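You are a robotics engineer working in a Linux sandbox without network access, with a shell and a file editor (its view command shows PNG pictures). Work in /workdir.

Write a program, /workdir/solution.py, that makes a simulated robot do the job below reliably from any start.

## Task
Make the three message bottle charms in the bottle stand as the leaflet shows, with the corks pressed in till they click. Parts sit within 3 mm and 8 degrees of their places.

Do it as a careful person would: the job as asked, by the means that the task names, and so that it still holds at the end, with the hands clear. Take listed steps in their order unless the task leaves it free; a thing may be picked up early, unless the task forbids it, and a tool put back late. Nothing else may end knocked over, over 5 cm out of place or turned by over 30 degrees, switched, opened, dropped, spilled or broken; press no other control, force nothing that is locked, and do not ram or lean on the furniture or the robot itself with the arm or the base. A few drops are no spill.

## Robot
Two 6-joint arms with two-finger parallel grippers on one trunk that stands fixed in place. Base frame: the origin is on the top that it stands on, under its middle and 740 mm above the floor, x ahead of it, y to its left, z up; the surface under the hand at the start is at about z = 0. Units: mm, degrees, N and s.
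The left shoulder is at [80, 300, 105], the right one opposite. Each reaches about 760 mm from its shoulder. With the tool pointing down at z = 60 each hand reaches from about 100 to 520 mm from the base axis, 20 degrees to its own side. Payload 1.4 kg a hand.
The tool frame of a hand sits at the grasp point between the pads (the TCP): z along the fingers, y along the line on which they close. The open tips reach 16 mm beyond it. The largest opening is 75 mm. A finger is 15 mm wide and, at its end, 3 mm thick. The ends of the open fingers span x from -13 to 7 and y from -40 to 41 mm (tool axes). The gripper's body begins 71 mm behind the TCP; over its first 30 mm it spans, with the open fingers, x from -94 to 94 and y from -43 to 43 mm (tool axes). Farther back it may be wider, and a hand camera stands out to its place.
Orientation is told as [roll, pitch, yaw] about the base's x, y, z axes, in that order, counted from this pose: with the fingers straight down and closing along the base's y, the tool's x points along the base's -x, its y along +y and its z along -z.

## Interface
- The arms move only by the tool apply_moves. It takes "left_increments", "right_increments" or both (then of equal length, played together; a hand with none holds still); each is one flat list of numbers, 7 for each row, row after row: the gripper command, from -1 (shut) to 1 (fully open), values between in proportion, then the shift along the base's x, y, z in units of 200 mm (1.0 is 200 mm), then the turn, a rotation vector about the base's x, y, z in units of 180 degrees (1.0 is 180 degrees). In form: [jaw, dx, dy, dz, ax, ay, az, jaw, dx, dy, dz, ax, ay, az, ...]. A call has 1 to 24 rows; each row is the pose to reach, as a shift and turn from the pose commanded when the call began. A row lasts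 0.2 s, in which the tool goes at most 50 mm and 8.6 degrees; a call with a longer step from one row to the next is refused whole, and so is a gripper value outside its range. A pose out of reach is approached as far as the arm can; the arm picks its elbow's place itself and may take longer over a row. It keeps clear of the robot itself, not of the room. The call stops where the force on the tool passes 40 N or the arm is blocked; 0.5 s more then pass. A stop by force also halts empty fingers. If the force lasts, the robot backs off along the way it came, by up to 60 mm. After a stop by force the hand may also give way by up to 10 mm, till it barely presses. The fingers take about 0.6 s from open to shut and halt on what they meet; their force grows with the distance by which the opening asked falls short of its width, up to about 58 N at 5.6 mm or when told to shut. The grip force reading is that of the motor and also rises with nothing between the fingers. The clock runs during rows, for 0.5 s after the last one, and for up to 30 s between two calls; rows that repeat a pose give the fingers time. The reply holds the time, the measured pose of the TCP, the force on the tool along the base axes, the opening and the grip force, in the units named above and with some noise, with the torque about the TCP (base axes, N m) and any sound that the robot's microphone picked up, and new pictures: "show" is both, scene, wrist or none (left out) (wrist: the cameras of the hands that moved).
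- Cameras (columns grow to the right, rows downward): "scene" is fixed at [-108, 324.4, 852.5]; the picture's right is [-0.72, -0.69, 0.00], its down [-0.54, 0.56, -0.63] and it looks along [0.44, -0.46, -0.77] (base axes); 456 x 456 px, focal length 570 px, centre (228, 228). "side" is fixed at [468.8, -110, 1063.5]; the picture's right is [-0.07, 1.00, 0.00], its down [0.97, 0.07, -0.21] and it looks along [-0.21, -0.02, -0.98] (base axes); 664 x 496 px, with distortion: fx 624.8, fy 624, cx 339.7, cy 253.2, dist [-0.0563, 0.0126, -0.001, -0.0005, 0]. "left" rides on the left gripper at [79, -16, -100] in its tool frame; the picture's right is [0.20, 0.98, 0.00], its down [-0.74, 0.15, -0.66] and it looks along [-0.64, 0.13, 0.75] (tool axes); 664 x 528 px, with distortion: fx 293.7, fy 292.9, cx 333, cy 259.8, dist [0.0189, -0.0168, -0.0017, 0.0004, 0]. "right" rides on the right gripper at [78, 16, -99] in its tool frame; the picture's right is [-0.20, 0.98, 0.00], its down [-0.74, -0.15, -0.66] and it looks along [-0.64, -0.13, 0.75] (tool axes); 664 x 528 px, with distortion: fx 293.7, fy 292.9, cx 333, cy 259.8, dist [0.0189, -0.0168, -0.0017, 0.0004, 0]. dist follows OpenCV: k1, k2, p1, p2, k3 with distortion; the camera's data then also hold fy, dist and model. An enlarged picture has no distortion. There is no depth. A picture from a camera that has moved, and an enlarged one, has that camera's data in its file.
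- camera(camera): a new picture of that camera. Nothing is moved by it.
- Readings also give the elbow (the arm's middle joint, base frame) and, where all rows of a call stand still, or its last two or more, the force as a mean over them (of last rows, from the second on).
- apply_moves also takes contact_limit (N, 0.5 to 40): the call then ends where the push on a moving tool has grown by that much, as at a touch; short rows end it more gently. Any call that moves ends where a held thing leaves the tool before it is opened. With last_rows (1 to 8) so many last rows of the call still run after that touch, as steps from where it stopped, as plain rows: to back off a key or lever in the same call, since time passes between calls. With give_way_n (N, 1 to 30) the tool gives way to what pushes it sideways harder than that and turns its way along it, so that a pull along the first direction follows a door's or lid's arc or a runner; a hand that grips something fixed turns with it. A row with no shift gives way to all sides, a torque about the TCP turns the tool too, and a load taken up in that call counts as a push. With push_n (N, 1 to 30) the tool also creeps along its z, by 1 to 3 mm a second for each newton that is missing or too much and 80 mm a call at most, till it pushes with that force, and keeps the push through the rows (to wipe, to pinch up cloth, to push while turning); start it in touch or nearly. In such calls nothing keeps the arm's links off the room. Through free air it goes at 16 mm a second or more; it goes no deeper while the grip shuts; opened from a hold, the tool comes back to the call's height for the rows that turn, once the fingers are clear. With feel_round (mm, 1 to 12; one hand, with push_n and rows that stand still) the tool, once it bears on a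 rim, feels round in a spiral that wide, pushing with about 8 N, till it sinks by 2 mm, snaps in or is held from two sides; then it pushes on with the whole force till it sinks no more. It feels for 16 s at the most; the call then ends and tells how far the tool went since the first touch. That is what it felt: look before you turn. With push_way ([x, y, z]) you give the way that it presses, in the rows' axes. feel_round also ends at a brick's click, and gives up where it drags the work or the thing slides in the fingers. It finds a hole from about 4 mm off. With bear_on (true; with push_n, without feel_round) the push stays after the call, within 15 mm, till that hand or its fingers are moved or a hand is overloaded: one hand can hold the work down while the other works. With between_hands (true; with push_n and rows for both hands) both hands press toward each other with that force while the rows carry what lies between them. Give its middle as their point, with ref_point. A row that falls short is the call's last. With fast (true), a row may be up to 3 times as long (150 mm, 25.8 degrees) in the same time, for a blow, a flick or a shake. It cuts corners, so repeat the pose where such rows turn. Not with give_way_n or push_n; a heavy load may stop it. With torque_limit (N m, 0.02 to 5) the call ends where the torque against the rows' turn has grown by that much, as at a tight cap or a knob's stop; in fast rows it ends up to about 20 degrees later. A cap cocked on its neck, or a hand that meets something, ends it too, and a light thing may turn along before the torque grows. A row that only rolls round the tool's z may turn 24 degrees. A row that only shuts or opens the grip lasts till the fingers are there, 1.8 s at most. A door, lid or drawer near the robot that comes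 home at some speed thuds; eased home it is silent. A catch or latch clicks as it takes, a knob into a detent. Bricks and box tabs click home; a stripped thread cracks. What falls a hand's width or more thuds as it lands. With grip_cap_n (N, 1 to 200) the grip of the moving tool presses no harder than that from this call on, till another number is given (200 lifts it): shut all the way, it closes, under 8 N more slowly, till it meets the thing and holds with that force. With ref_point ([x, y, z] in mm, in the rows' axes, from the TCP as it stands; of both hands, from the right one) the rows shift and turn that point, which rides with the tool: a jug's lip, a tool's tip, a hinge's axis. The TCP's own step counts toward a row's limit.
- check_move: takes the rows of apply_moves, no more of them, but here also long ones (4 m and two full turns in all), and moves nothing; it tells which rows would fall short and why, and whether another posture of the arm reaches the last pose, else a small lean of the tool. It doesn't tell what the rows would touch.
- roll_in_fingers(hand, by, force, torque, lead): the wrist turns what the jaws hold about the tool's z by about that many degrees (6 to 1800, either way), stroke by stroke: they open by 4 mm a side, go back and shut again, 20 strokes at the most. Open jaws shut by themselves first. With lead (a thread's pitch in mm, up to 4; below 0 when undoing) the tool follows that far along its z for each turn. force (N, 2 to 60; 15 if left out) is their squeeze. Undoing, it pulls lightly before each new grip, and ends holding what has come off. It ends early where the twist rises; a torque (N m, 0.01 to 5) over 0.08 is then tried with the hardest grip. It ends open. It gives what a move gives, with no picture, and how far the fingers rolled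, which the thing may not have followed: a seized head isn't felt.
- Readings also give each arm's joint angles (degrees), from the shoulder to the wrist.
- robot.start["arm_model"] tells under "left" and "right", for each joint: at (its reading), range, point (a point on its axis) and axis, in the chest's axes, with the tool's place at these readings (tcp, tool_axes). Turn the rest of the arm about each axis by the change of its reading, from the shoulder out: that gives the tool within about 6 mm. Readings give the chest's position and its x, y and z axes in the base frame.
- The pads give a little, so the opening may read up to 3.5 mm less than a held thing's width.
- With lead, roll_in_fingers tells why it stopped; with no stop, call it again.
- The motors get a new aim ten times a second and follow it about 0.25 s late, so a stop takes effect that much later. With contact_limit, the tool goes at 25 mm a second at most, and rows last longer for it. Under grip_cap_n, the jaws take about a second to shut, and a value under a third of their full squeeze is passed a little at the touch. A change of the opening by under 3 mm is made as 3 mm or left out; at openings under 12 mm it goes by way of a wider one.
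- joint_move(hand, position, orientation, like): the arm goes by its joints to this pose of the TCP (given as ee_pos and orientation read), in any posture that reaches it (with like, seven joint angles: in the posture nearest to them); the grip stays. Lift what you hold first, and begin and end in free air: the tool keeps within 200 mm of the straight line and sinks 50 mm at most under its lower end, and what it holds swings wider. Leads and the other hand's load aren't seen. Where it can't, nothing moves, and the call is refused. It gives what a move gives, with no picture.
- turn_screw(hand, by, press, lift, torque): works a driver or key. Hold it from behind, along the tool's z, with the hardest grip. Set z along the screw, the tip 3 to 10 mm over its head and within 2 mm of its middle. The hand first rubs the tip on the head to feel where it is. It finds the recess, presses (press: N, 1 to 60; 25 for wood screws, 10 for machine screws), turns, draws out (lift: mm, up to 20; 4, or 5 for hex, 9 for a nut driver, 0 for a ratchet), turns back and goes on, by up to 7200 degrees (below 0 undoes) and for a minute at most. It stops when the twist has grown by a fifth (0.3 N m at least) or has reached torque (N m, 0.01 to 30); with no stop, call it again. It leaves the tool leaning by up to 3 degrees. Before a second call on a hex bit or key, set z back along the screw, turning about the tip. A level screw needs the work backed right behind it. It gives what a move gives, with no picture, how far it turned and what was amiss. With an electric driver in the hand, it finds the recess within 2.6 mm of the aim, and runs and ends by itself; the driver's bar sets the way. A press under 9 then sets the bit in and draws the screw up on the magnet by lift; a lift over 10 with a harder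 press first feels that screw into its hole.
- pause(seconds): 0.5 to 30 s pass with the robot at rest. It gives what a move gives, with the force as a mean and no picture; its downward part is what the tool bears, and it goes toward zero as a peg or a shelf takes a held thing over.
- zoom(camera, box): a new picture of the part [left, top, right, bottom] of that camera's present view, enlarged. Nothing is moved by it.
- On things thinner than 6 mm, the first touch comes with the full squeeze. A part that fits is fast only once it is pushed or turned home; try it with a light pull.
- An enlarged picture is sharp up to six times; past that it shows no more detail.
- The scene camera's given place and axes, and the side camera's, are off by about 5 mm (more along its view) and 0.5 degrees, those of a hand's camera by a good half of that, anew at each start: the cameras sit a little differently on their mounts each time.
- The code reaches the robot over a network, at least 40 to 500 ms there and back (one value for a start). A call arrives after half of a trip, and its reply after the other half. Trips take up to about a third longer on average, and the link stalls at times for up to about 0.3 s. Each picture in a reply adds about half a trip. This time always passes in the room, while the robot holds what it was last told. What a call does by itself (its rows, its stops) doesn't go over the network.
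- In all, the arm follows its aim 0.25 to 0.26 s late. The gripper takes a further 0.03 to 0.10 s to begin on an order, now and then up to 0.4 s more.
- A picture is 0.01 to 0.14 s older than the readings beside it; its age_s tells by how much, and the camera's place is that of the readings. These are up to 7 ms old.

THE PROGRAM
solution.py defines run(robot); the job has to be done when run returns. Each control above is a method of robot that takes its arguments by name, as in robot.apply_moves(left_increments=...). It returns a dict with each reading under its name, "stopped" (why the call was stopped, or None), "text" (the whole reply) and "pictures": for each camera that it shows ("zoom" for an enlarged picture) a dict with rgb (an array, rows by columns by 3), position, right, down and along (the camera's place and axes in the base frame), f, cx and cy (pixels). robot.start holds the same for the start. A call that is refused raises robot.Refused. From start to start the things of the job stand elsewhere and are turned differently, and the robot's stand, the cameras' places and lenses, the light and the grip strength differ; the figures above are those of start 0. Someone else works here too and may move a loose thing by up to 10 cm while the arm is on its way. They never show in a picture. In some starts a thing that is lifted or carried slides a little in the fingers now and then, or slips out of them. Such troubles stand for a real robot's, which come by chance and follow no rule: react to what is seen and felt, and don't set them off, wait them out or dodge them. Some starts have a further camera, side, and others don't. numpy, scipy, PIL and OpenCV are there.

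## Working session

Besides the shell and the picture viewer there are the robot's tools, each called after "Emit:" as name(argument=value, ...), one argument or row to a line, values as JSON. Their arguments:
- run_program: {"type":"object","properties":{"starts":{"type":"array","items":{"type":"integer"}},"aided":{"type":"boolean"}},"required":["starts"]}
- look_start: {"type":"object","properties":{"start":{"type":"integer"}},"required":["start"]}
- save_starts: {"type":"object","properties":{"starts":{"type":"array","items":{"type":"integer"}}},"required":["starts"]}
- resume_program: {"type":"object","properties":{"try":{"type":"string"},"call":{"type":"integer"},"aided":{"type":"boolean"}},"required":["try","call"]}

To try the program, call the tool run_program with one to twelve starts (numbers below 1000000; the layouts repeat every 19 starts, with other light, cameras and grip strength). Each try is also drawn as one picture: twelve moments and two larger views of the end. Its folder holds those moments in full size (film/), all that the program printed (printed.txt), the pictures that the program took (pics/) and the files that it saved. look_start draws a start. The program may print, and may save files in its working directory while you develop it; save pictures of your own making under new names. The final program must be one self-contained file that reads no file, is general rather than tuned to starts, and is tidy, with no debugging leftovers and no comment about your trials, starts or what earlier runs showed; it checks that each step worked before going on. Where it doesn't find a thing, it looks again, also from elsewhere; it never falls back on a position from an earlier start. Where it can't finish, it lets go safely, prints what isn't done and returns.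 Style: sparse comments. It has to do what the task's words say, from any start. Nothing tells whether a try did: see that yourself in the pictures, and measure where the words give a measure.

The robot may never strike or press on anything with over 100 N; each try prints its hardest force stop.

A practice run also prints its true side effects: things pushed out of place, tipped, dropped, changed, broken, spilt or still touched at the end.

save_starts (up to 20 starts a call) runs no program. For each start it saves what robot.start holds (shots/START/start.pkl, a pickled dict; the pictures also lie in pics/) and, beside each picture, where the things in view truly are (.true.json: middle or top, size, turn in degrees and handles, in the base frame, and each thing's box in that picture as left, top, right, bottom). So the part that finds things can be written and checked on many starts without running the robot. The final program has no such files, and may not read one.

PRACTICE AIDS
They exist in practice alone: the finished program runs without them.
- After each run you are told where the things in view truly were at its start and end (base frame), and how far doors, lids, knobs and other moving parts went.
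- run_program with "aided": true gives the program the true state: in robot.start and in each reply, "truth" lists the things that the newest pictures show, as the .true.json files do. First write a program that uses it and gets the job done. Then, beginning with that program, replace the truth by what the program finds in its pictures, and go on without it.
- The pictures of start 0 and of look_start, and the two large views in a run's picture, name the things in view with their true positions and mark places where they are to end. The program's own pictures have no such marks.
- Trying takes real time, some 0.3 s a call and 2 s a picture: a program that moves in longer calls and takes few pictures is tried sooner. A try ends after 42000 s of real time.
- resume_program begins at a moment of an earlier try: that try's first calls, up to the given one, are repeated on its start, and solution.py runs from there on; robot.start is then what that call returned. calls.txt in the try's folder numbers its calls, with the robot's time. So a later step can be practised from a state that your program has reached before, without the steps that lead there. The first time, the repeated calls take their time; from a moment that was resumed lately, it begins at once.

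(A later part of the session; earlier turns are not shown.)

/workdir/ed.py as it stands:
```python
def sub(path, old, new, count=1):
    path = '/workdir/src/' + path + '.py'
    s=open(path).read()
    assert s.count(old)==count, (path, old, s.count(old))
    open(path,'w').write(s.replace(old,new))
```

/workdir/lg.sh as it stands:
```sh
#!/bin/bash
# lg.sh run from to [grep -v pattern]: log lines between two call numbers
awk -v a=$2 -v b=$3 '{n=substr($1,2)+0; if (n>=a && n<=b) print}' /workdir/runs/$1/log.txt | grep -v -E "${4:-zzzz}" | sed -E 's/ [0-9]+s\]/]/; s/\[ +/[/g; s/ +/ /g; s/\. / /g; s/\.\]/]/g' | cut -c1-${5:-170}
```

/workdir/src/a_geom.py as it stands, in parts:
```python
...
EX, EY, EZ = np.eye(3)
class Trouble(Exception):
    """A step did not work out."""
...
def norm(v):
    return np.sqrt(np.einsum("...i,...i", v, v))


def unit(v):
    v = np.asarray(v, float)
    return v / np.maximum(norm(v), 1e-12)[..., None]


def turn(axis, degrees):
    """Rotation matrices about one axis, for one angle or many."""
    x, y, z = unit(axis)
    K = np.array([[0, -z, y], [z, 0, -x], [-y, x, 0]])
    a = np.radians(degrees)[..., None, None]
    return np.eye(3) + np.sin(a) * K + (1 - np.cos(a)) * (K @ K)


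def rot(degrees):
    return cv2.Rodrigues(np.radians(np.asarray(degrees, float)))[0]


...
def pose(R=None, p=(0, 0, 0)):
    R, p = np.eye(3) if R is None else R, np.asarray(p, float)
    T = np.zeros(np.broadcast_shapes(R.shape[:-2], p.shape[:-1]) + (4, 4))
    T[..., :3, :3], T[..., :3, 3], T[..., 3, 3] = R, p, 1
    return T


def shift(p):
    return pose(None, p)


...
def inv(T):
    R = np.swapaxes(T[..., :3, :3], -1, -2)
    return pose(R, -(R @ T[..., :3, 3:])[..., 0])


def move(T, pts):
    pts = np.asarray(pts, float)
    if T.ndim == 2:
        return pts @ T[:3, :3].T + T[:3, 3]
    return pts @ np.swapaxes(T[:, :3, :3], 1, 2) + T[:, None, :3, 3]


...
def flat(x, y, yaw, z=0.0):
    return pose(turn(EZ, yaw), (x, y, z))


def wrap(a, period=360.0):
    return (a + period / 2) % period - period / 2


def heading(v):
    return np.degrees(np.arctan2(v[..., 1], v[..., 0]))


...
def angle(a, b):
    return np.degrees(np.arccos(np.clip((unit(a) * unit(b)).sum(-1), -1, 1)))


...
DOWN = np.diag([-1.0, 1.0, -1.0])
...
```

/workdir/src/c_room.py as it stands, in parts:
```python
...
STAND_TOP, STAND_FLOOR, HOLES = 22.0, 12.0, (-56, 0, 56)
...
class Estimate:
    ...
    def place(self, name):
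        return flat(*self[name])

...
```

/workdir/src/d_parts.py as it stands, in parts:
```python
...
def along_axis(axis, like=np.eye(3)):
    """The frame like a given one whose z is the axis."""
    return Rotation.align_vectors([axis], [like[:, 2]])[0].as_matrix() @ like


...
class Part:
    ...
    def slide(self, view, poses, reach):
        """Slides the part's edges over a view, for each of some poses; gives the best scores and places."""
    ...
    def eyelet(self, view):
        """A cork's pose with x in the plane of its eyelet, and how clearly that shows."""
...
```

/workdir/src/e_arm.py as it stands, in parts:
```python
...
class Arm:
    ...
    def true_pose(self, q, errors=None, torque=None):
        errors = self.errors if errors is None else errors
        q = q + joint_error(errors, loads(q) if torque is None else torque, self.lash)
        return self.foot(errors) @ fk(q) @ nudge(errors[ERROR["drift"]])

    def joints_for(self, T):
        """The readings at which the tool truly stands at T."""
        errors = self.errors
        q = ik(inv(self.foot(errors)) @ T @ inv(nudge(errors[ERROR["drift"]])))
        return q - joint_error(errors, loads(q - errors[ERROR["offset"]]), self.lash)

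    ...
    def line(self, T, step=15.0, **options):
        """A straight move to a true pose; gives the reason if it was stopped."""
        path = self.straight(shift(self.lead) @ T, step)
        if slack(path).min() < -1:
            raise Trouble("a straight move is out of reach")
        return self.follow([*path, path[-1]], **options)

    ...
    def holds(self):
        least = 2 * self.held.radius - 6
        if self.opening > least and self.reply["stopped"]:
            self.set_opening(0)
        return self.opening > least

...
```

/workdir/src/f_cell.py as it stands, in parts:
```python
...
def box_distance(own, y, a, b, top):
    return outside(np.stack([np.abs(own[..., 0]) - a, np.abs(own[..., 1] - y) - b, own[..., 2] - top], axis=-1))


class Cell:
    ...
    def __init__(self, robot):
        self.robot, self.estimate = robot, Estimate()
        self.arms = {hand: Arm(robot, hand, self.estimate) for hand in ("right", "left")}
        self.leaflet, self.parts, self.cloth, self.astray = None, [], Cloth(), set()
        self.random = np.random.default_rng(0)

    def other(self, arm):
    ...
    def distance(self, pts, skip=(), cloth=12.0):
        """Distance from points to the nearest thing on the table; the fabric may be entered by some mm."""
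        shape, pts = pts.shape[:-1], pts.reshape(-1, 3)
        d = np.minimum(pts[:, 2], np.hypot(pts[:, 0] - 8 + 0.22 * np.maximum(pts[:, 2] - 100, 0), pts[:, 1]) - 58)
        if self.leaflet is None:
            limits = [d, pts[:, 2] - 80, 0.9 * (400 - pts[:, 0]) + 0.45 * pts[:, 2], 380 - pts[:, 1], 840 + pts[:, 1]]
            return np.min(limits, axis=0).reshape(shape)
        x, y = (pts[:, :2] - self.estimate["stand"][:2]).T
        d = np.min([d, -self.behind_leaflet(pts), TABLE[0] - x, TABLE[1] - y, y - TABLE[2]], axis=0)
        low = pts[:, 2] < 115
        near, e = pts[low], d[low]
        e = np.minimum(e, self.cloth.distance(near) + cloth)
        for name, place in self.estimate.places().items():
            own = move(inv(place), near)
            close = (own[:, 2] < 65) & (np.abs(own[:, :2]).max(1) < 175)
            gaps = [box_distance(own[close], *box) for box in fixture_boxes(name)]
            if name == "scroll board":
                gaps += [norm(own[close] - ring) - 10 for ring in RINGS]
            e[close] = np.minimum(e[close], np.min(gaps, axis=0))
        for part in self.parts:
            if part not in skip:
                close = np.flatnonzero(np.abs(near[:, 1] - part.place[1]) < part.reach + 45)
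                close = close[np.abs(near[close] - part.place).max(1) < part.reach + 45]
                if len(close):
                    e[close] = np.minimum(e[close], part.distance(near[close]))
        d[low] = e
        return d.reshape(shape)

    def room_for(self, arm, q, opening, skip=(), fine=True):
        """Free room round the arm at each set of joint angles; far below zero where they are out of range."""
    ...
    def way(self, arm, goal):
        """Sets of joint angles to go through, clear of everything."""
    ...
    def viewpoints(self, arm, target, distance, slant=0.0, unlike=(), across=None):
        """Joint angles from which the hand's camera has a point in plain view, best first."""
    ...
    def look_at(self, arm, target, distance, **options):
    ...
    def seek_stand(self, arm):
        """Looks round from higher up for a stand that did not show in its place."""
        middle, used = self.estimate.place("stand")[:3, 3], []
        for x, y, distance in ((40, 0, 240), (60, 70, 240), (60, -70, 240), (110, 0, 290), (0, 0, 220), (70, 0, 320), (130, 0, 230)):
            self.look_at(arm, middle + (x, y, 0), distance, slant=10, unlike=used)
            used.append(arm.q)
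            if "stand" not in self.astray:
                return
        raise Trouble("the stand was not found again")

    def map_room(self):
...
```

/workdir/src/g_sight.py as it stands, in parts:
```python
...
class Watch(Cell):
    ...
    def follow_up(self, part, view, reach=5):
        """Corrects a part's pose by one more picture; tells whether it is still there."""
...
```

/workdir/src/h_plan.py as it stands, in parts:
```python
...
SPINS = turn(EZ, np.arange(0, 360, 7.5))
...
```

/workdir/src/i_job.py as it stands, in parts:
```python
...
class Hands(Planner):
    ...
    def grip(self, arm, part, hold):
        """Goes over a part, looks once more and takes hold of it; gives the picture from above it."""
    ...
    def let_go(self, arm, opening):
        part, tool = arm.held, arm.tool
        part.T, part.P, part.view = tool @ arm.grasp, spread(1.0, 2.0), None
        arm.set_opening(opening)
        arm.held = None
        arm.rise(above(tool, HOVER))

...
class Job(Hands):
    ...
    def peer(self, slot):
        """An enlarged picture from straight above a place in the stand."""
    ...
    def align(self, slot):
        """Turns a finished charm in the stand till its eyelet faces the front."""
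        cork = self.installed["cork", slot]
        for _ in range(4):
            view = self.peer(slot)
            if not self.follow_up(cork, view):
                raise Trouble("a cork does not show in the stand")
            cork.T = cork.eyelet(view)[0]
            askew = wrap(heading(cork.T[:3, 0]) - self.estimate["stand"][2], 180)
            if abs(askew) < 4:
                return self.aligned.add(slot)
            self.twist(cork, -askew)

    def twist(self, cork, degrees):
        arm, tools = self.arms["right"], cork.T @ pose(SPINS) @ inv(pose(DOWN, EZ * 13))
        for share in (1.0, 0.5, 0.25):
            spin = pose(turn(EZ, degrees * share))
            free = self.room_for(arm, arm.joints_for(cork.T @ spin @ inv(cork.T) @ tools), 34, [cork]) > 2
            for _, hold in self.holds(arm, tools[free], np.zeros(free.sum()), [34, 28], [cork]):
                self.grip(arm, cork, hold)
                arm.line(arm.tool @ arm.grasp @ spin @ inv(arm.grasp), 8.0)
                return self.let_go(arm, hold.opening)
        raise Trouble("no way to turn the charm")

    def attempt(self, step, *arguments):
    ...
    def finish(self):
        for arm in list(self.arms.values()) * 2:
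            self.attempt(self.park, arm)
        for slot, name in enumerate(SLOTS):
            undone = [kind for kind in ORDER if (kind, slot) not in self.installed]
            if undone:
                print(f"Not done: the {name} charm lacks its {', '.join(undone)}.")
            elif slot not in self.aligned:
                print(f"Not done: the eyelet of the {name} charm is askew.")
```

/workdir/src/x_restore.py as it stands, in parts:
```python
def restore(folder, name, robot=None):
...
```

View /workdir/runs/031_start90/film.png

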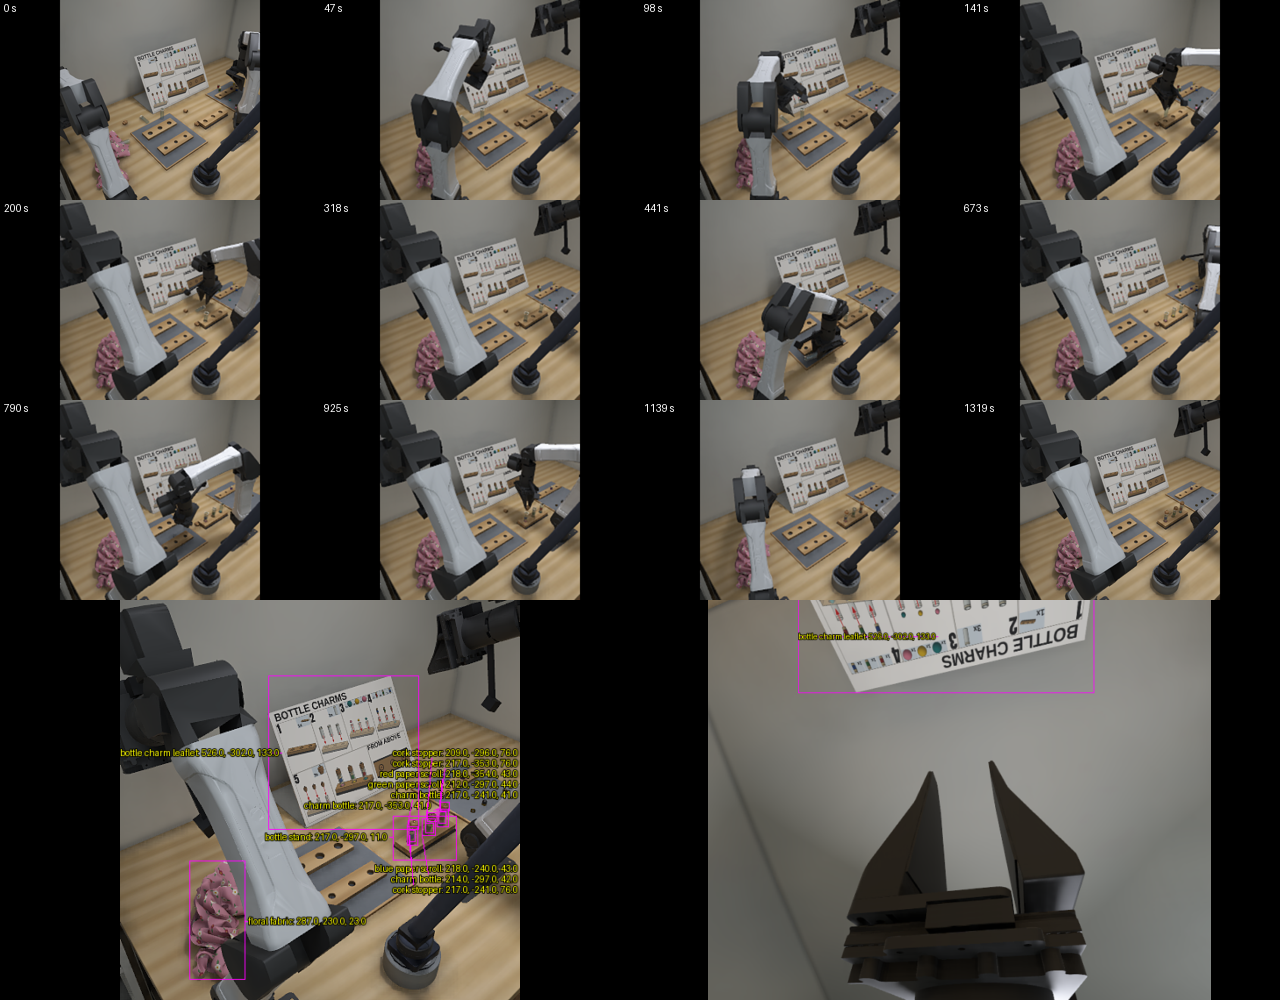

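```bash
cd /workdir; ./lg.sh 031_start95 570 665 'line|jaw|seated|follow|gauge' 130; echo; ./lg.sh 031_start96 398 450 'line|jaw|seated|follow|gauge' 130; cat vs.py
```

```text
[576] BUMP [-44 -18 4]
[578] look v204 right [-3 -12 24 76 -0 72] ['sc'] ASTRAY {'stand'} inno [1.07 0.1 ]
[579] eyelet -169.2 0.90
[579] NOFOLLOW f122 bottle [269.7 -270 41 ] [0 0 1] err [-25.6 -12.1 0 ] tilt 0/0
[581] look v206 right [-1 -3 18 74 -9 71] [] ASTRAY {'stand'} inno [0.68 0.13]
[583] look v207 right [51 26 -13 84 14 -39] ['bo'] ASTRAY {'stand'} inno [0.67 0.24]
[585] look v208 right [29 0 17 79 12 -109] ['bo'] ASTRAY {'stand'} inno [2.2 0.35]
[587] look v209 right [29 7 -2 82 7 -109] ['bo'] ASTRAY {'stand'} inno [0.54 0.23]
[589] look v210 right [4 21 2 82 -15 -3] ['bo', 'sc'] ASTRAY {'stand'} inno [0.48 0.1 ]
[591] look v211 right [-10 -36 31 73 -18 109] ['sc'] ASTRAY {'stand'} inno [1.56 0.07]
[593] look v212 right [-5 29 -15 84 -14 68] ['sc'] ASTRAY {'stand'} inno [0.61 0.17]
[593] TROUBLE install cork 2 the stand was not found again
[595] look v213 right [17 17 8 63 -1 -2] ['sc'] ASTRAY {'stand'} inno [0.61 0.06]
[598] look v215 right [12 16 10 62 -1 1] ['sc'] ASTRAY {'stand'} inno [0.54 0.06]
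[606] look v217 right [12 16 10 62 -1 2] ['sc'] ASTRAY {'stand'} inno [0.38 0.03]
[607] BEGIN install cork 2 clock 902.1
[609] look v219 right [7 27 -13 84 -18 -60] ['bo'] ASTRAY {'stand'} inno [0.8 0.09]
[610] seen f126 cork [352 -231.4 14.3] [-0.02 0.01 1 ] q0.92 c0.73 m0.073 k0.3 err [14.7 6.1 0.3] tilt 1/0
[611] NOT f127 bottle [306.2 -242.9 29.6] [-0.02 0 1 ] q0.58 c0.44 m0.023 k1.0 err [10.7 14.8 -11.4] tilt 1/0
[612] NOT f128 cork [285.7 -130.5 12.8] [-0.87 0.48 -0.14] q0.38 c0.88 m0.057 k-1.0 err [-9.3 15.1 -63.2] tilt 98/0
[612] PLAN cork [352 -231 14] [-0 -0 1] right home cost 10 at [0 0 13.5] lean -0 open 33.5 fab 409 0s
[615] look v223 right [12 16 9 63 -1 0] ['sc'] ASTRAY {'stand'} inno [0.92 0.22]
[617] NOT f130 cork [335.3 -181.4 9.9] [0.94 -0.34 -0.05] q0.20 c0.77 m0.064 k-1.8 err [-2.1 56.1 -4.1] tilt 93/0
[625] look v226 right [6 13 2 79 -10 16] ['sc'] ASTRAY {'stand'} inno [0.85 0.14]
[627] look v227 right [-1 4 18 70 -23 87] [] ASTRAY {'stand'} inno [1.54 0.17]
[630] look v228 right [35 9 13 76 20 -54] ['sc'] ASTRAY {'stand'} inno [1.37 0.11]
[632] look v229 right [42 -15 25 67 19 -111] ['bo'] ASTRAY {'stand'} inno [1.15 0.29]
[634] look v230 right [78 -8 42 64 30 -54] ['bo'] ASTRAY {'stand'} inno [1.18 0.24]
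[637] look v231 right [-10 -36 31 72 -18 109] ['sc'] ASTRAY {'stand'} inno [1.27 0.31]
[639] look v232 right [-4 32 -19 82 -18 21] ['sc'] ASTRAY {'stand'} inno [0.98 0.04]
[639] TROUBLE install cork 2 the stand was not found again
[641] look v233 right [8 15 10 63 -1 -2] ['sc'] ASTRAY {'stand'} inno [0.54 0.09]
[649] look v235 right [8 15 11 62 -1 -2] ['sc'] ASTRAY {'stand'} inno [0.52 0.07]
[650] BEGIN install cork 2 clock 975.9
[652] look v237 right [-32 27 12 79 -33 66] ['sc', 'st'] inno [0.81 0.09]
[653] seen f133 cork [352.6 -255.8 14.7] [-0.01 -0 1 ] q0.95 c0.65 m0.078 k1.0 err [0.2 -0.6 0.7] tilt 0/0
[653] PLAN cork [352 -256 14] [-0 -0 1] right home cost 10 at [-0 0 13.5] lean -0 open 33.5 fab 437 0s
[655] command off [0.2 -0.8 -4.2]
[656] look v239 right [8 15 10 63 -1 -1] ['sc', 'st'] inno [0.79 0.18]
[665] look v241 right [21 -2 15 75 -1 -80] ['st'] inno [0.85 0.11]

[402] BUMP [-38 -19 0]
[404] look v153 right [43 -4 17 74 -2 -75] ['bo'] ASTRAY {'stand'} inno [0.73 0.28]
[405] eyelet -148.8 0.93
[405] NOFOLLOW f91 bottle [272.3 -164 41 ] [0 0 1] err [-25 -12.1 0 ] tilt 0/0
[407] look v155 right [38 2 13 76 6 -80] ['bo'] ASTRAY {'stand'} inno [0.55 0.2 ]
[409] look v156 right [16 25 -16 83 -12 16] ['bo', 'sc'] ASTRAY {'stand'} inno [0.74 0.08]
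[411] look v157 right [-21 1 14 76 -12 87] ['sc'] ASTRAY {'stand'} inno [0.28 0.15]
[413] look v158 right [-11 -26 33 60 -19 113] ['sc'] ASTRAY {'stand'} inno [1.24 0.17]
[415] look v159 right [5 6 13 73 -10 21] ['bo', 'sc'] ASTRAY {'stand'} inno [0.69 0.04]
[417] look v160 right [40 -22 19 78 13 -108] ['bo'] ASTRAY {'stand'} inno [0.67 0.12]
[419] look v161 right [25 32 -24 85 4 -48] ['bo'] ASTRAY {'stand'} inno [0.75 0.22]
[419] TROUBLE install cork 0 the stand was not found again
[421] look v162 right [13 15 9 62 -2 1] ['bo', 'sc'] ASTRAY {'stand'} inno [0.91 0.14]
[429] look v164 right [13 15 10 62 -2 0] ['bo', 'sc', 'st'] inno [0.28 0.12]
[430] BEGIN install cork 1 clock 661.0
[433] look v166 left [-1 15 10 53 28 -31] ['bo'] inno [0.51 0.08]
[434] seen f94 cork [400.8 138.4 17.9] [-0.99 -0.11 -0.01] q0.87 c0.91 m0.054 k1.0 err [0.7 0.3 -0.1] tilt 91/90
[435] NOT f95 pink pearl [537.9 252.6 3.5] [0.01 -0 1 ] q0.26 c1.00 m0.003 k0.0 err [227.4 396.8 -18.5] tilt 0/2
[435] PLAN cork [401 138 18] [-0.99 -0.1 -0 ] right up cost 54 at [2 0 12] lean -44 open 27.5 fab 60 5s
[439] look v169 right [62 48 -35 46 37 46] ['bo'] inno [0.99 0.08]
[450] look v171 right [77 22 14 50 42 -86] ['bo', 'st'] inno [1.05 0.1 ]
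# vs.py run cols scale view... -> v/a.png
from dev import *
V=load(sys.argv[1]); ims=[]
for k in map(int,sys.argv[4:]):
    im=cv2.imread(V[k]['file']); s=float(sys.argv[3])*664/im.shape[1]
    ims.append(label(cv2.resize(im,None,fx=s,fy=s,interpolation=cv2.INTER_AREA),f"v{k} n{V[k]['n']} {V[k]['hand']}"))
mont(ims,int(sys.argv[2]),'v/a.png')
```

```bash
cd /workdir; python3 vs.py 031_start95 4 0.55 204 206 207 208 209 210 211 212 226 227 228 237
```

```text
(no output)
```

View /workdir/v/a.png

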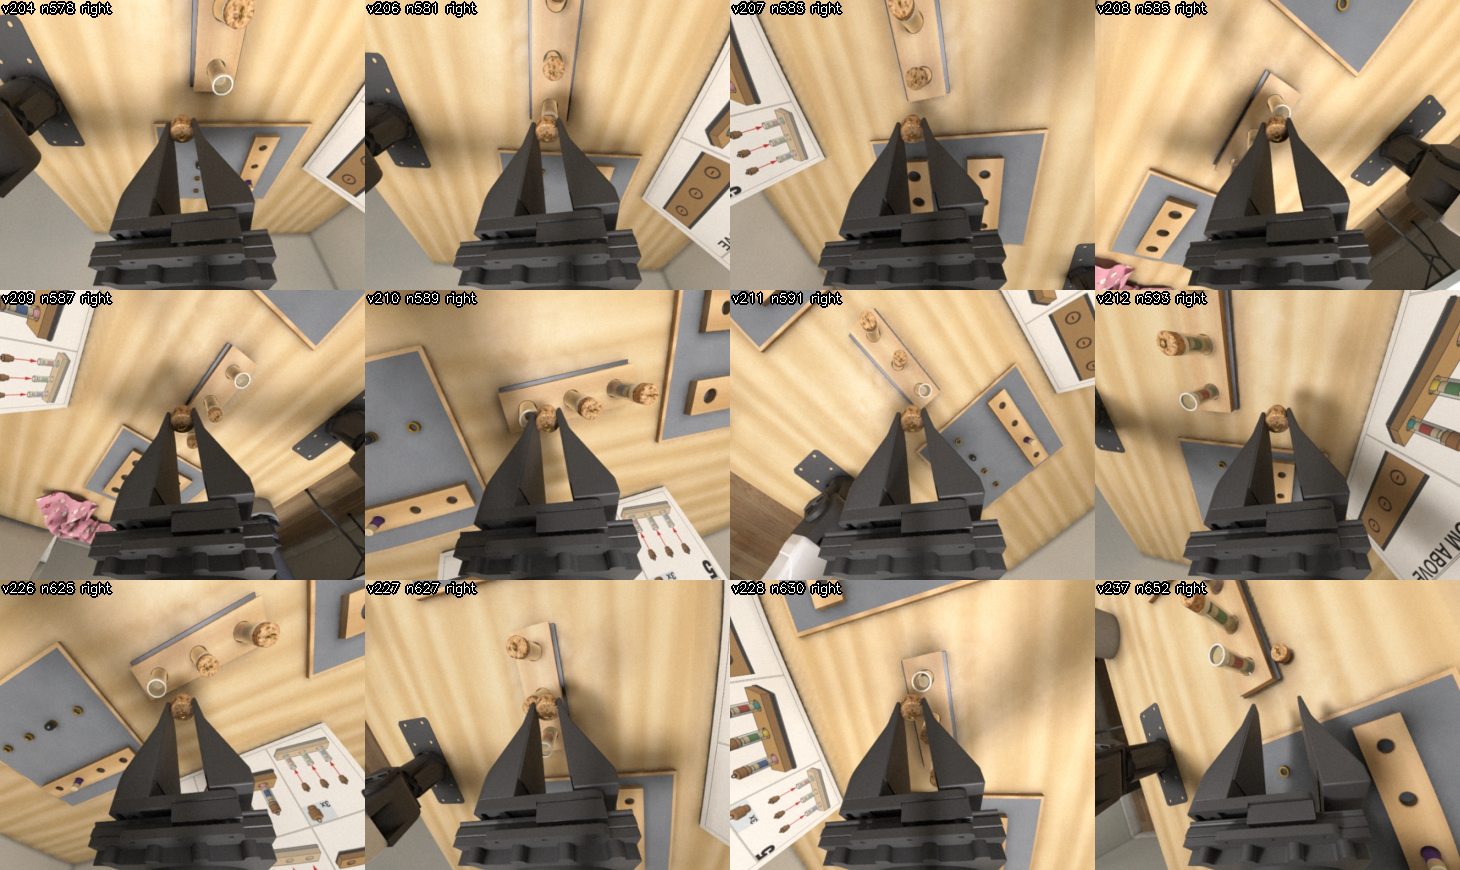

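```bash
cd /workdir; cat res.sh src/x_res.py; cat src/h_plan.py | sed -n 1,140p
```

```text
#!/bin/bash
# res.sh run snapshot "python statement on cell"
cat > /workdir/src/x_res.py <<F

def run(robot):
    robot=Spy(robot); DEV['n']=${2:1}
    try:
        cell=restore('/workdir/runs/$1','$2',robot); DEV['cell']=cell
        DEV['things']=pickle.load(open('/workdir/runs/$1/views.pkl','rb'))[25]['things']
        for h,a in cell.arms.items(): a.reply=dict(a.reply,**robot.start)
        $3
        say('DONE')
    except Exception:
        say(traceback.format_exc()); print('CRASH')
    finish()
F
cd /workdir; ./build.sh x_dev x_restore $4 x_res

def run(robot):
    robot=Spy(robot); DEV['n']=119
    try:
        cell=restore('/workdir/runs/027_start68','s119',robot); DEV['cell']=cell
        DEV['things']=pickle.load(open('/workdir/runs/027_start68/views.pkl','rb'))[25]['things']
        for h,a in cell.arms.items(): a.reply=dict(a.reply,**robot.start)
        cell.attempt(cell.install,'bottle',2)
        say('DONE')
    except Exception:
        say(traceback.format_exc()); print('CRASH')
    finish()


# ---------------------------------------------------------------- choosing grasps

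# With their costs: where along its axis a part is held, and where on the pads.
ALONG = {"bottle": {19: 0, 8: 5, -3: 9, -12: 14, -20: 22}, "cork": {0: 0}, "scroll": {10: 0, 0: 14}, "pearl": {0: 0}}
PADS = {(0, 8): 0, (0, 10): 1, (0, 12): 3, (2, 12): 5, (-2, 12): 5, (0, 13.5): 8, (3, 13): 10, (-3, 13): 10}
LEANS = (0, 10, 20, 30, 36, 40, 44, 48, 52, 56, 64, 76, 90, 104, 118, 132)
SPINS = turn(EZ, np.arange(0, 360, 7.5))
HOVER = 42.0
FABRIC_GAP = 22.0  # fingers that shut nearer to the fabric may catch it
# How high a part's middle ends above the mouth that it goes into.
SEATED = {"bottle": 29.0 + STAND_FLOOR - STAND_TOP, "pearl": -48.0, "scroll": -27.0, "cork": 6.0}

Hold = collections.namedtuple("Hold", "cost tool opening fabric")
Target = collections.namedtuple("Target", "poses costs touched final")
Plan = collections.namedtuple("Plan", "cost arm pick target")


def above(tool, by):
    """Tool poses moved as nearly upward as the gap between the fingers allows."""
    across = tool[..., :3, 1]
    return shift(by * unit(EZ - across * across[..., 2:])) @ tool


def ease(q):
    """Degrees left to a joint limit or to the stretched arm."""
    return np.minimum(slack(q), np.nan_to_num(0.6 * (q[..., 2] + 70), nan=-99.0))


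@functools.lru_cache(None)
def grasps(kind):
    """Ways to hold a part: (cost, angle between its axis and the fingers, its pose in the tool's frame)."""
    return [(dear + shallow, abs(lean), inv(pose(tool_frame(0, lean), EZ * along - tool_frame(0, lean) @ (x, 0, z))))
            for lean in sorted({*LEANS, *np.negative(LEANS)}, key=abs) for along, dear in ALONG[kind].items()
            for (x, z), shallow in PADS.items() if x == 0 or lean != 0]


def end_grasps(kind):
    """Ways to pinch a lying part by its ends."""
    return [(20 + shallow, 90, pose(turn(EX, way), (x, 0, z - 2))) for way in (-90, 90) for (x, z), shallow in PADS.items()]


def as_held(part, grasp):
    """A grasp as the pads square it up; a pearl has no axis of its own, so the tool's is taken."""
    axis = unit(grasp[:3, 2] * ((0, 1, 0) if abs(grasp[1, 2]) > 0.7 else (1, 0, 1)))
    return pose(DOWN if part.kind == "pearl" else along_axis(axis, grasp[:3, :3]), grasp[:3, 3] * (1, 0, 1))


class Planner(Watch):
    """Chooses how a part is taken and where it is put next."""

    def __init__(self, robot):
        super().__init__(robot)
        self.tried = []

    def holds(self, arm, tools, costs, openings, skip, below=np.inf):
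        """Those of some tool poses that the arm reaches with room to spare, as (index, hold), cheapest first."""
        costs = costs + 0.4 * np.degrees(np.abs(np.arcsin(tools[:, 2, 1].clip(-1, 1))))
        index = np.flatnonzero((tools[:, 2, 2] < -0.3) & (np.abs(tools[:, 2, 1]) < 0.52) & (costs < below))
        tools = tools[index]
        q, hover = arm.joints_for(tools), arm.joints_for(above(tools, HOVER + 8))
        spare = np.minimum(ease(q), ease(hover) + 2)
        costs = costs[index] + 0.5 * np.maximum(15 - spare, 0) + 0.02 * np.abs(q[:, 3:] - (60, 0, 0)).sum(1)
        for tool in self.tried:
            costs = costs + 20 * ((norm(tools[:, :3, 3] - tool[:3, 3]) < 20) & ((tools[:, :3, :3] * tool[:3, :3]).sum((1, 2)) > 2.85))
        if arm.held is not None:
            costs = costs + np.fmin(1.5 * np.abs(q - arm.joints_for(above(arm.tool, -HOVER))).max(1), 12)
        waiting = np.flatnonzero((spare > 3) & (costs < below))
        waiting, ready, size = waiting[np.argsort(costs[waiting])], [], 16
        while len(waiting) or ready:
            if ready and (not len(waiting) or ready[0][0] <= costs[waiting[0]]):
                total, k, *rest = heapq.heappop(ready)
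                yield index[k], Hold(total, tools[k], *rest)
                continue
            chunk, waiting, size = waiting[:size], waiting[size:], min(2 * size, 256)
            chunk = chunk[self.room_for(arm, hover[chunk], openings[0], skip, fine=False) > 9]
            for extra, opening in enumerate(openings):
                rough = chunk[self.room_for(arm, q[chunk], opening, skip, fine=False) > 0.8]
                if len(rough):
                    room = self.room_for(arm, q[rough], opening, skip)
                    swept = np.vstack([hand_points(round(opening), False), grid([-18, 7], np.array([-0.5, 0, 0.5]) * opening, [16])])
                    fabric = self.cloth.distance(move(tools[rough], swept).reshape(-1, 3)).reshape(len(rough), -1).min(1)
                    totals = costs[rough] + 4 * extra ** 2 + 2 * np.clip(5 - room, 0, 5) ** 1.7 + 4 * np.maximum(FABRIC_GAP - fabric, 0)
                    for n in np.flatnonzero((room > 0.8) & (totals < below)):
                        heapq.heappush(ready, (totals[n], rough[n], opening, fabric[n]))
                    chunk = np.setdiff1d(chunk, rough[room > 3.5])

    def putting(self, arm, part, grasp, target, below=np.inf):
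        """The best hold in which a part reaches a target, or None."""
        openings, skip = np.minimum(part.width(grasp) + np.array([16, 8]), FULL_OPENING), [part, *target.touched]
        return next((hold for _, hold in self.holds(arm, target.poses @ inv(grasp), target.costs, openings, skip, below)), None)

    def mouth(self, kind, slot):
        """The middle of the opening that a kind of part goes into."""
        if kind == "bottle":
            return move(self.estimate.place("stand"), (HOLES[slot], 0, STAND_TOP))
        return move(self.installed["bottle", slot].T, EZ * 29)

    def in_stand(self, part, grasp, slot, measured=False):
        """The target at which a held part is let go in the stand, if this grasp allows one."""
        tips = move(inv(grasp), hand_points(round(2 * part.radius), False)[:, :3])
        tips = tips[norm(tips[:, :2]) < 26, 2].min()
        z = {"bottle": SEATED["bottle"], "pearl": 1.2 - tips, "scroll": max(2.0 - tips, -1.0), "cork": SEATED["cork"]}[part.kind]
        fits = {"bottle": tips > -13, "pearl": True, "scroll": z < 8,
                "cork": tips > (-5.6 if measured else -3.1) and angle(grasp[:3, 2], -EZ) < 9}[part.kind]
        askew = np.abs(wrap(heading(SPINS[:, :, 0]), 180)) * (measured and part.kind == "cork")
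        poses = pose(self.estimate.place("stand")[:3, :3] @ SPINS, self.mouth(part.kind, slot) + EZ * z)
        touched = [other for other in self.parts if other.home == slot]
        return Target(poses, 40 * (askew > 1) + 0.3 * askew, touched, True) if fits else None

    def free_spots(self, part, size):
        """Level places in the right arm's easy reach with so much free room, and their costs."""
        right = self.arms["right"].base[:3, 3]
        pts = [grid(np.arange(160, 480, 24), np.arange(-640, 120, 24), [0])]
        if size < 15:
            pts += [move(self.estimate.place("bottle board"), grid([-28, 28], [-50, 60], [0]))]
        pts = np.vstack(pts)
        pts = pts[np.abs(norm(pts - right) - 305) < 125]
        pts[:, 2] = self.ground(pts)
        ring = bearing(np.arange(0, 360, 30.0))
        level = np.all([self.ground(pts + r * d) == pts[:, 2] for d in ring for r in (size / 2, size)], axis=0)
        around = np.array([pts + (size + 8) * d + EZ * 8 for d in ring] + [pts + EZ * 8])
        pts = pts[level & (self.distance(around, [part], cloth=-10.0).min(0) > 7.5)]
        crowd = np.min([norm((pts - other.place)[:, :2]) - other.reach for other in self.parts if other is not part] + [np.full(len(pts), 99)], axis=0)
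        stand = box_distance(move(inv(self.estimate.place("stand")), pts), 0, 84, 30, 99)
        pits = np.min([norm((pts - mouth)[:, :2]) - radius for mouth, radius, _ in self.holes()], axis=0)
        keep = (crowd > 24) & (stand > 35) & (pits > size + 2)
        costs = (0.2 * np.maximum(50 - crowd, 0) + 0.01 * norm(pts - part.place) + 0.01 * norm(pts - self.mouth("bottle", 1))
                 + 0.08 * np.maximum(norm(pts - right) - 380, 0))
        return pts[keep], costs[keep]

    def put_aside(self, part, axis=EZ, drops=(0,)):
        """The target of all free spots for a part with its axis so, from which it may have to drop by some mm."""
        pts, costs = self.free_spots(part, 11 if axis is EZ else part.reach + 8)
        spins = SPINS[::2] @ along_axis(axis, np.eye(3) if axis is EZ else part.T[:3, :3])
        poses = [pose(spins, (pts + EZ * (part.depth(axis) + drop))[:, None]).reshape(-1, 4, 4) for drop in drops]
        return Target(np.vstack(poses), np.concatenate([np.repeat(costs + 3 * drop, len(spins)) for drop in drops]), [], False)

    def picks(self, arm, part, choice, costs, below=np.inf):
```

```bash
cd /workdir; cat src/e_arm.py
```

```text
# ---------------------------------------------------------------- arms

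def slab(*sections):
    """Corners of a solid given by sections (z, x from, x to, y from, y to)."""
    return np.array([(x, y, z) for z, x0, x1, y0, y1 in sections for x in (x0, x1) for y in (y0, y1)], float)


def skin(corners, step):
    """Points along the edges and across the faces of a solid of two sections."""
    a, b, c = (np.linspace(0, 1, int(norm(corners[k] - corners[0]) / step) + 2) for k in (4, 2, 1))
    t = grid(a, b, c)
    t = t[((t == 0) | (t == 1)).any(1)]
    weights = np.prod([np.where(grid([0, 1], [0, 1], [0, 1])[:, k], t[:, k:k + 1], 1 - t[:, k:k + 1]) for k in range(3)], axis=0)
    return weights @ corners


# A finger's sections, with y counted outward from its pad.
FINGER = [(16, -6, 6.5, 0, 3), (6, -15.5, 7, 0, 5), (-10, -30.5, 7, 0, 8.5), (-34, -54, 7.5, 0, 19), (-52, -95, 8, 0, 27), (-68, -96, 8, 0, 27)]
BODY = [slab((-64, -94, 8, -43, 43), (-86, -94, 8, -43, 43)), slab((-86, -90, -14, -28, 28), (-175, -72, -14, -28, 28))]
FULL_OPENING = 75.0
SOFTNESS = 1.1  # mm by which the tool gives way to a newton
PARKED = np.array([0, -25, -28, 80, 0, 0.0])


def fingers(opening):
    solids = [slab(a, b) + (0, opening / 2, 0) for a, b in zip(FINGER, FINGER[1:])]
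    return solids + [solid * (1, -1, 1) for solid in solids]


@functools.lru_cache(None)
def hand_points(opening, fine):
    if not fine:
        return np.unique(np.vstack(fingers(opening) + BODY), axis=0)
    return np.unique(np.vstack([skin(solid, 5 if solid[:, 2].min() >= -20 else 14) for solid in fingers(opening)]
                               + [skin(solid, 20) for solid in BODY]).round(1), axis=0)


# Balls on the wrist and the forearm, as (link, centre with all joints at zero, radius).
ARM_BALLS = ([(3, (339, 0, z), 42) for z in (470, 500)] + [(3, (300, 0, 440), 42), (2, (265, 0, 429), 48)]
             + [(2, (x, 0, 429), 38) for x in (80, 140, 200)] + [(2, (20, 0, 369), 60)])
UPPER_BALLS = [(1, (20, 0, z), 42) for z in (170, 235, 300)] + [(0, (10, 0, 40), 70), (0, (10, 0, 100), 52)]


class Arm:
    """One arm: its commands, its readings, and the true poses behind them."""

    def __init__(self, robot, hand, estimate):
        self.robot, self.hand, self.estimate = robot, hand, estimate
        self.side = 1 if hand == "left" else -1
        self.base = shift((60, 300 * self.side, 0))
        self.reply, self.jaw, self.lash, self.travelled = robot.start, 1.0, 0.0, 0.0
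        self.command = read_pose(robot.start, hand)
        self.q = ik(inv(self.base) @ self.command)
        self.mount = inv(self.command) @ View(robot.start["pictures"][hand]).told
        block = self.mount[:3, 3] + (4, 0, -10)
        ball = 20 * unit(grid(*[(-1, 0, 1)] * 3))
        self.camera_points = np.vstack([block + ball, np.linspace(block, (-10, block[1], -125), 6)])
        self.gains, self.tints = np.ones(3, np.float32), []
        self.held, self.taken, self.grasp, self.lead = None, np.eye(4), np.eye(4), np.zeros(3)
        self.snapped = self.crept = False

    @property
    def errors(self):
        return self.estimate[self.hand]

    @property
    def opening(self):
        return self.reply[self.hand + "_gripper_width"]

    @property
    def force(self):
        return np.array(self.reply.get(self.hand + "_mean force", self.reply[self.hand + "_ft_force"]))

    def foot(self, errors):
        return self.base @ nudge(errors[ERROR["foot"]])

    def true_pose(self, q, errors=None, torque=None):
        errors = self.errors if errors is None else errors
        q = q + joint_error(errors, loads(q) if torque is None else torque, self.lash)
        return self.foot(errors) @ fk(q) @ nudge(errors[ERROR["drift"]])

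    def joints_for(self, T):
        """The readings at which the tool truly stands at T."""
        errors = self.errors
        q = ik(inv(self.foot(errors)) @ T @ inv(nudge(errors[ERROR["drift"]])))
        return q - joint_error(errors, loads(q - errors[ERROR["offset"]]), self.lash)

    @property
    def tool(self):
        return self.true_pose(self.q)

    @property
    def lens(self):
        """The camera's pose in the tool's frame."""
        return nudge(self.errors[ERROR["mount"]]) @ self.mount

    def frames(self, q):
        return self.foot(self.errors) @ np.array(links(q + joint_error(self.errors, loads(q), 0.0)))

    def shape(self, frames, opening, fine):
        """Points and radii that cover the hand and the forearm, for many postures."""
        own = np.vstack([hand_points(round(opening), fine), self.camera_points])
        pts = [move(frames[5] @ TOOL, own)] + [move(frames[k], [centre]) for k, centre, _ in ARM_BALLS]
        spare = np.clip((10 - own[:, 2]) * 0.035, 0, 3)
        return np.concatenate(pts, axis=1), np.r_[spare, [ball[2] for ball in ARM_BALLS]]

    def parked(self, which):
        frames = links(PARKED)
        return [(move(self.base @ frames[k], centre), radius) for k, centre, radius in which]

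    def note(self, reply):
        self.reply = reply
        for sound in re.findall("snap|click|pop", str(reply.get("heard"))):
            self.snapped = sound != "pop"
        self.arrive(ik(inv(self.base) @ read_pose(reply, self.hand)))

    def arrive(self, q):
        if np.isfinite(q).all():
            self.lash = float(np.clip(self.lash + (q[0] - self.q[0]) / 0.08, -1, 1))
            self.travelled += np.abs(q - self.q).max()
            self.q = q

    def follow(self, path, jaws=None, **options):
        """Plays rows of joint angles; gives the reason if the robot stopped them."""
        poses = self.base @ fk(np.array(path))
        jaws = [self.jaw] * len(poses) if jaws is None else jaws
        for k in range(0, len(poses), 24):
            rows = [[jaw, *(T[:3, 3] - self.command[:3, 3]) / 200, *rotvec(T[:3, :3] @ self.command[:3, :3].T) / 180]
                    for jaw, T in zip(jaws[k:k + 24], poses[k:k + 24])]
            try:
                reply = self.robot.apply_moves(**{self.hand + "_increments": np.ravel(rows).tolist()}, **options)
            except self.robot.Refused as refusal:
                raise Trouble(f"a move was refused: {refusal}")
            self.command, self.jaw = poses[k + len(rows) - 1], jaws[k + len(rows) - 1]
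            if not reply["stopped"]:
                for q in path[k:k + len(rows)]:
                    if abs(q[0] - self.q[0]) > 0.5:
                        self.arrive(q)
            self.note(reply)
            short = re.findall(r"short by ([\d.]+) mm", reply["text"])
            if reply["stopped"] or max(map(float, short), default=0) > 2.5:
                self.command = read_pose(reply, self.hand)
                return reply["stopped"] or "the pose is out of reach"
        return None

    def check_command(self):
        """In free air: brings the pose that is thought to be commanded in line with the readings."""
        reading = read_pose(self.reply, self.hand)
        far, turned = gap(self.command, reading)
        self.command = blend(self.command, reading, 1.0 if self.crept or far > 7 or turned > 2.5 else 0.15)
        self.crept = False

    @property
    def aim(self):
        """The joint angles that are commanded."""
        return ik(inv(self.base) @ self.command)

    def straight(self, T, step):
        """Joint angles along a straight line to a true pose."""
        A = self.true_pose(self.aim)
        far, turned = gap(A, T)
        n = int(max(far / step, turned / min(7.0, step / 2))) + 1
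        return self.joints_for(np.array([blend(A, T, (k + 1) / n) for k in range(n)]))

    def line(self, T, step=15.0, **options):
        """A straight move to a true pose; gives the reason if it was stopped."""
        path = self.straight(shift(self.lead) @ T, step)
        if slack(path).min() < -1:
            raise Trouble("a straight move is out of reach")
        return self.follow([*path, path[-1]], **options)

    def approach(self, *poses, step=10.0):
        """Goes through poses in free air, and learns on the way how far the tool trails its command."""
        for T in poses:
            stopped = self.line(T, step)
            if stopped:
                raise Trouble(f"the {self.hand} arm was stopped: {stopped}")
            self.lead = np.clip(self.lead + 0.65 * self.short_of(T), -4, 4)

    def wiggle(self, T):
        """Circles round a pose that the tool presses toward, so that a part that has caught on a rim slips in."""
        circles = np.repeat([1.5, 2.5, 0], [8, 8, 2])[:, None] * bearing(np.arange(18) * 45.0)
        return self.follow(self.joints_for(shift(self.lead + self.short_of(T) * (1, 1, 0) + circles) @ T))

    def short_of(self, T):
        """The way that the fingertips or the held part still have to go to a pose."""
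        point = EZ * 12 if self.held is None else self.grasp[:3, 3]
        return move(T, point) - move(self.tool, point)

    def rise(self, T):
        """Goes up toward a pose as far as the joints allow."""
        path, self.lead = np.clip(self.straight(T, 10.0), LOW, HIGH), np.zeros(3)
        path = [self.aim, *path[np.isfinite(path).all(1)]]
        self.go_freely(path[1:] + path[-1:])

    def go_freely(self, path):
        stopped = self.follow(path)
        if stopped:
            raise Trouble(f"the {self.hand} arm was stopped: {stopped}")
        self.check_command()

    def swing(self, stops):
        """Goes through sets of joint angles, in rows as long as are allowed."""
        path, q, self.lead = [], self.aim, np.zeros(3)
        for goal in stops:
            n = 1
            while True:
                steps = np.linspace(q, goal, n + 1)
                poses = fk(steps)
                if all(far < 38 and turned < 7.8 for far, turned in map(gap, poses, poses[1:])):
                    break
                n += 1
            path += list(steps[1:])
            q = goal
        self.go_freely(path + [q])

    def set_opening(self, mm, rows=2, **options):
        jaw = float(np.clip(2 * mm / FULL_OPENING - 1, -1, 1))
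        self.follow([self.aim] * rows, [jaw] * rows, **options)

    def holds(self):
        least = 2 * self.held.radius - 6
        if self.opening > least and self.reply["stopped"]:
            self.set_opening(0)
        return self.opening > least

    def push(self, newtons):
        self.crept = True
        self.follow([self.aim] * 8, push_n=newtons)

    def ease_off(self):
        """Takes back most of the way by which a push has crept past what it pressed on."""
        self.command = read_pose(self.reply, self.hand) @ shift(EZ * np.clip(SOFTNESS * self.force[2], 0, 32))
        self.lead = np.zeros(3)
        self.line(self.tool @ shift(EZ * 4), 6.0)

    def balance(self, view):
        """Sets the camera's colours so that the boards' felt is neutral."""
        for name in set(view.matched) - {"stand"}:
            own = grid(np.arange(-100, 101, 10), [-110, -90, 0, 10, 110], [FELT_Z])
            uv = view.pixels(move(self.estimate.place(name), own))
            felt = sample(view.rgb, uv)[view.sees(uv)] + 1
            self.tints += list(felt[:, 1:2] / felt)
        if self.tints:
            view.gains = self.gains = np.median(self.tints, axis=0).astype(np.float32)

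    def mask(self, view):
        T = view.T @ inv(self.lens)
        for solid in fingers(self.opening) + BODY:
            view.hide(move(T, solid), 1.0)

    def picture(self):
        """A wide picture, and the camera's pose as a function of this arm's errors."""
        view = View(self.robot.camera(camera=self.hand)["pictures"][self.hand])
        q = ik(inv(self.base) @ view.told @ inv(self.mount))
        torque = loads(q)
        self.estimate.age(self.hand, self.travelled)
        self.travelled = 0.0

        def camera(errors):
            return self.true_pose(q, errors, torque) @ nudge(errors[ERROR["mount"]]) @ self.mount

        view.T = camera(self.errors)
        self.mask(view)
        return view, camera

    def enlarge(self, wide, pts, most=6.0):
        """An enlarged picture round some points of a wide one."""
        uv = wide.pixels(pts)
        half = np.clip(((uv.max(0) - uv.min(0)) / wide.size).max(), 1 / most, 1) * (wide.size - 1) / 2
        middle = np.clip((uv.max(0) + uv.min(0)) / 2, half, wide.size - 1 - half)
        box = np.round(np.r_[middle - half, middle + half]).astype(int).tolist()
        view = View(self.robot.zoom(camera=self.hand, box=box)["pictures"]["zoom"])
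        view.T, view.gains = wide.T @ inv(wide.told) @ view.told, self.gains
        self.mask(view)
        return view
```

```bash
cd /workdir; python3 - <<'E'
from ed import sub
sub('i_job','''        """Turns a finished charm in the stand till its eyelet faces the front."""
        cork = self.installed["cork", slot]
        for _ in range(4):
            view = self.peer(slot)
            if not self.follow_up(cork, view):
                raise Trouble("a cork does not show in the stand")
            cork.T = cork.eyelet(view)[0]
            askew = wrap(heading(cork.T[:3, 0]) - self.estimate["stand"][2], 180)
            if abs(askew) < 4:
                return self.aligned.add(slot)
            self.twist(cork, -askew)

    def twist(self, cork, degrees):
        arm, tools = self.arms["right"], cork.T @ pose(SPINS) @ inv(pose(DOWN, EZ * 13))
        for share in (1.0, 0.5, 0.25):
            spin = pose(turn(EZ, degrees * share))
            free = self.room_for(arm, arm.joints_for(cork.T @ spin @ inv(cork.T) @ tools), 34, [cork]) > 2
            for _, hold in self.holds(arm, tools[free], np.zeros(free.sum()), [34, 28], [cork]):
                self.grip(arm, cork, hold)
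                arm.line(arm.tool @ arm.grasp @ spin @ inv(arm.grasp), 8.0)
                return self.let_go(arm, hold.opening)
        raise Trouble("no way to turn the charm")
''','''        """Sees to it that a finished charm stands upright, with its eyelet facing the front."""
        cork = self.installed["cork", slot]
        for _ in range(4):
            view = self.peer(slot)
            foot = move(self.estimate.place("stand"), (HOLES[slot], 0, STAND_FLOOR))
            if not self.follow_up(cork, view):
                axis = unit(cork.slide(view, [cork.T], 12)[1][0] - foot)
                cork.T = pose(along_axis(axis, cork.T[:3, :3]), foot + axis * norm(cork.place - foot))
                if not self.follow_up(cork, view):
                    raise Trouble("a cork does not show in the stand")
            cork.T = cork.eyelet(view)[0]
            askew = wrap(heading(cork.T[:3, 0]) - self.estimate["stand"][2], 180)
            lean = np.degrees(np.cross(EZ, unit(cork.place - foot)))
            if abs(askew) < 4 and norm(lean) < 2:
                return self.aligned.add(slot)
            self.twist(cork, -askew, shift(foot) @ pose(rot(-lean)) @ shift(-foot))

    def twist(self, cork, degrees, righting):
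        """Takes a charm by its cork, turns it about its axis and rights it."""
        arm, tools = self.arms["right"], cork.T @ pose(SPINS) @ inv(pose(DOWN, EZ * 13))
        for share in (1.0, 0.5, 0.25):
            spin = pose(turn(EZ, degrees * share))
            free = self.room_for(arm, arm.joints_for(righting @ cork.T @ spin @ inv(cork.T) @ tools), 34, [cork]) > 2
            for _, hold in self.holds(arm, tools[free], np.zeros(free.sum()), [34, 28], [cork]):
                self.grip(arm, cork, hold)
                arm.line(righting @ arm.tool @ arm.grasp @ spin @ inv(arm.grasp), 8.0)
                return self.let_go(arm, hold.opening)
        raise Trouble("no way to turn the charm")
''')
sub('i_job','''print(f"Not done: the eyelet of the {name} charm is askew.")''','''print(f"Not done: the {name} charm was not seen upright with its eyelet to the front.")''')
sub('f_cell','''        middle, used = self.estimate.place("stand")[:3, 3], []
        for x, y, distance in ((40, 0, 240), (60, 70, 240), (60, -70, 240), (110, 0, 290), (0, 0, 220), (70, 0, 320), (130, 0, 230)):
            self.look_at(arm, middle + (x, y, 0), distance, slant=10, unlike=used)
            used.append(arm.q)
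            if "stand" not in self.astray:
                return
        raise Trouble("the stand was not found again")
''','''        self.shunned, used = self.estimate.place("stand"), []
        try:
            for x, y, distance in ((50, 0, 270), (80, 70, 270), (80, -70, 270), (120, 0, 300), (0, 0, 260), (70, 0, 320), (150, 0, 270)):
                self.look_at(arm, self.shunned[:3, 3] + (x, y, 0), distance, slant=10, unlike=used)
                used.append(arm.q)
                if "stand" not in self.astray:
                    return
        finally:
            self.shunned = None
        raise Trouble("the stand was not found again")
''')
sub('f_cell','''        low = pts[:, 2] < 115
''','''        if self.shunned is not None:
            d = np.minimum(d, box_distance(move(inv(self.shunned), pts), 0, 170, 120, 98))
        low = pts[:, 2] < 115
''')
sub('f_cell','''        self.random = np.random.default_rng(0)
''','''        self.shunned = None  # a place round which the stand and its charms may be anywhere
        self.random = np.random.default_rng(0)
''')
E
grep -n "^def rot\b\|^def rot(" -A8 src/a_geom.py
cat > t60.py <<'E'
from bench import *
cell=restore('runs/031_start90','s783')
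arm=cell.arms['right']; print(cell.estimate['stand'])
for mid in ((160,-300),(215,-300),(280,-300),(330,-200)):
    cell.shunned=flat(*mid,-90); row=[]
    for x,y,d in ((50, 0, 270), (80, 70, 270), (80, -70, 270), (120, 0, 300), (0, 0, 260), (70, 0, 320), (150, 0, 270)):
        t=np.array([*np.add(mid,(x,y)),0.0])
        q=cell.viewpoints(arm,t,d,slant=10)
        if len(q):
            T=arm.true_pose(q[0])@arm.lens
            row.append('%3d sl%2.0f %s'%(len(q),angle(T[:3,3]-t,EZ), cell.way(arm,q[0]) is not None))
        else: row.append('  -     ')
    print(mid,row)
E
python3 t60.py; ./res.sh 031_start90 s783 "cell.attempt(cell.align,1); cell.finish()"
```

```text
39:def rot(degrees):
40-    return cv2.Rodrigues(np.radians(np.asarray(degrees, float)))[0]
41-
42-
43-def rotvec(R):
44-    return Rotation.from_matrix(R).as_rotvec(degrees=True)
45-
46-
47-def pose(R=None, p=(0, 0, 0)):
[ 215.96 -298.82  -90.31]
(160, -300) [' 20 sl20 True', '115 sl10 True', '117 sl10 True', ' 86 sl10 True', '  -     ', '  -     ', '147 sl10 True']
(215, -300) ['139 sl10 True', '136 sl10 True', '141 sl10 True', '189 sl10 True', ' 38 sl10 True', ' 32 sl10 True', '132 sl10 True']
(280, -300) ['130 sl10 True', '130 sl10 True', '131 sl10 True', '192 sl10 True', ' 73 sl10 True', '160 sl10 True', '104 sl10 True']
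(330, -200) ['116 sl10 True', ' 89 sl10 True', '112 sl10 True', '165 sl10 True', ' 64 sl10 True', '188 sl10 True', ' 31 sl10 True']
```

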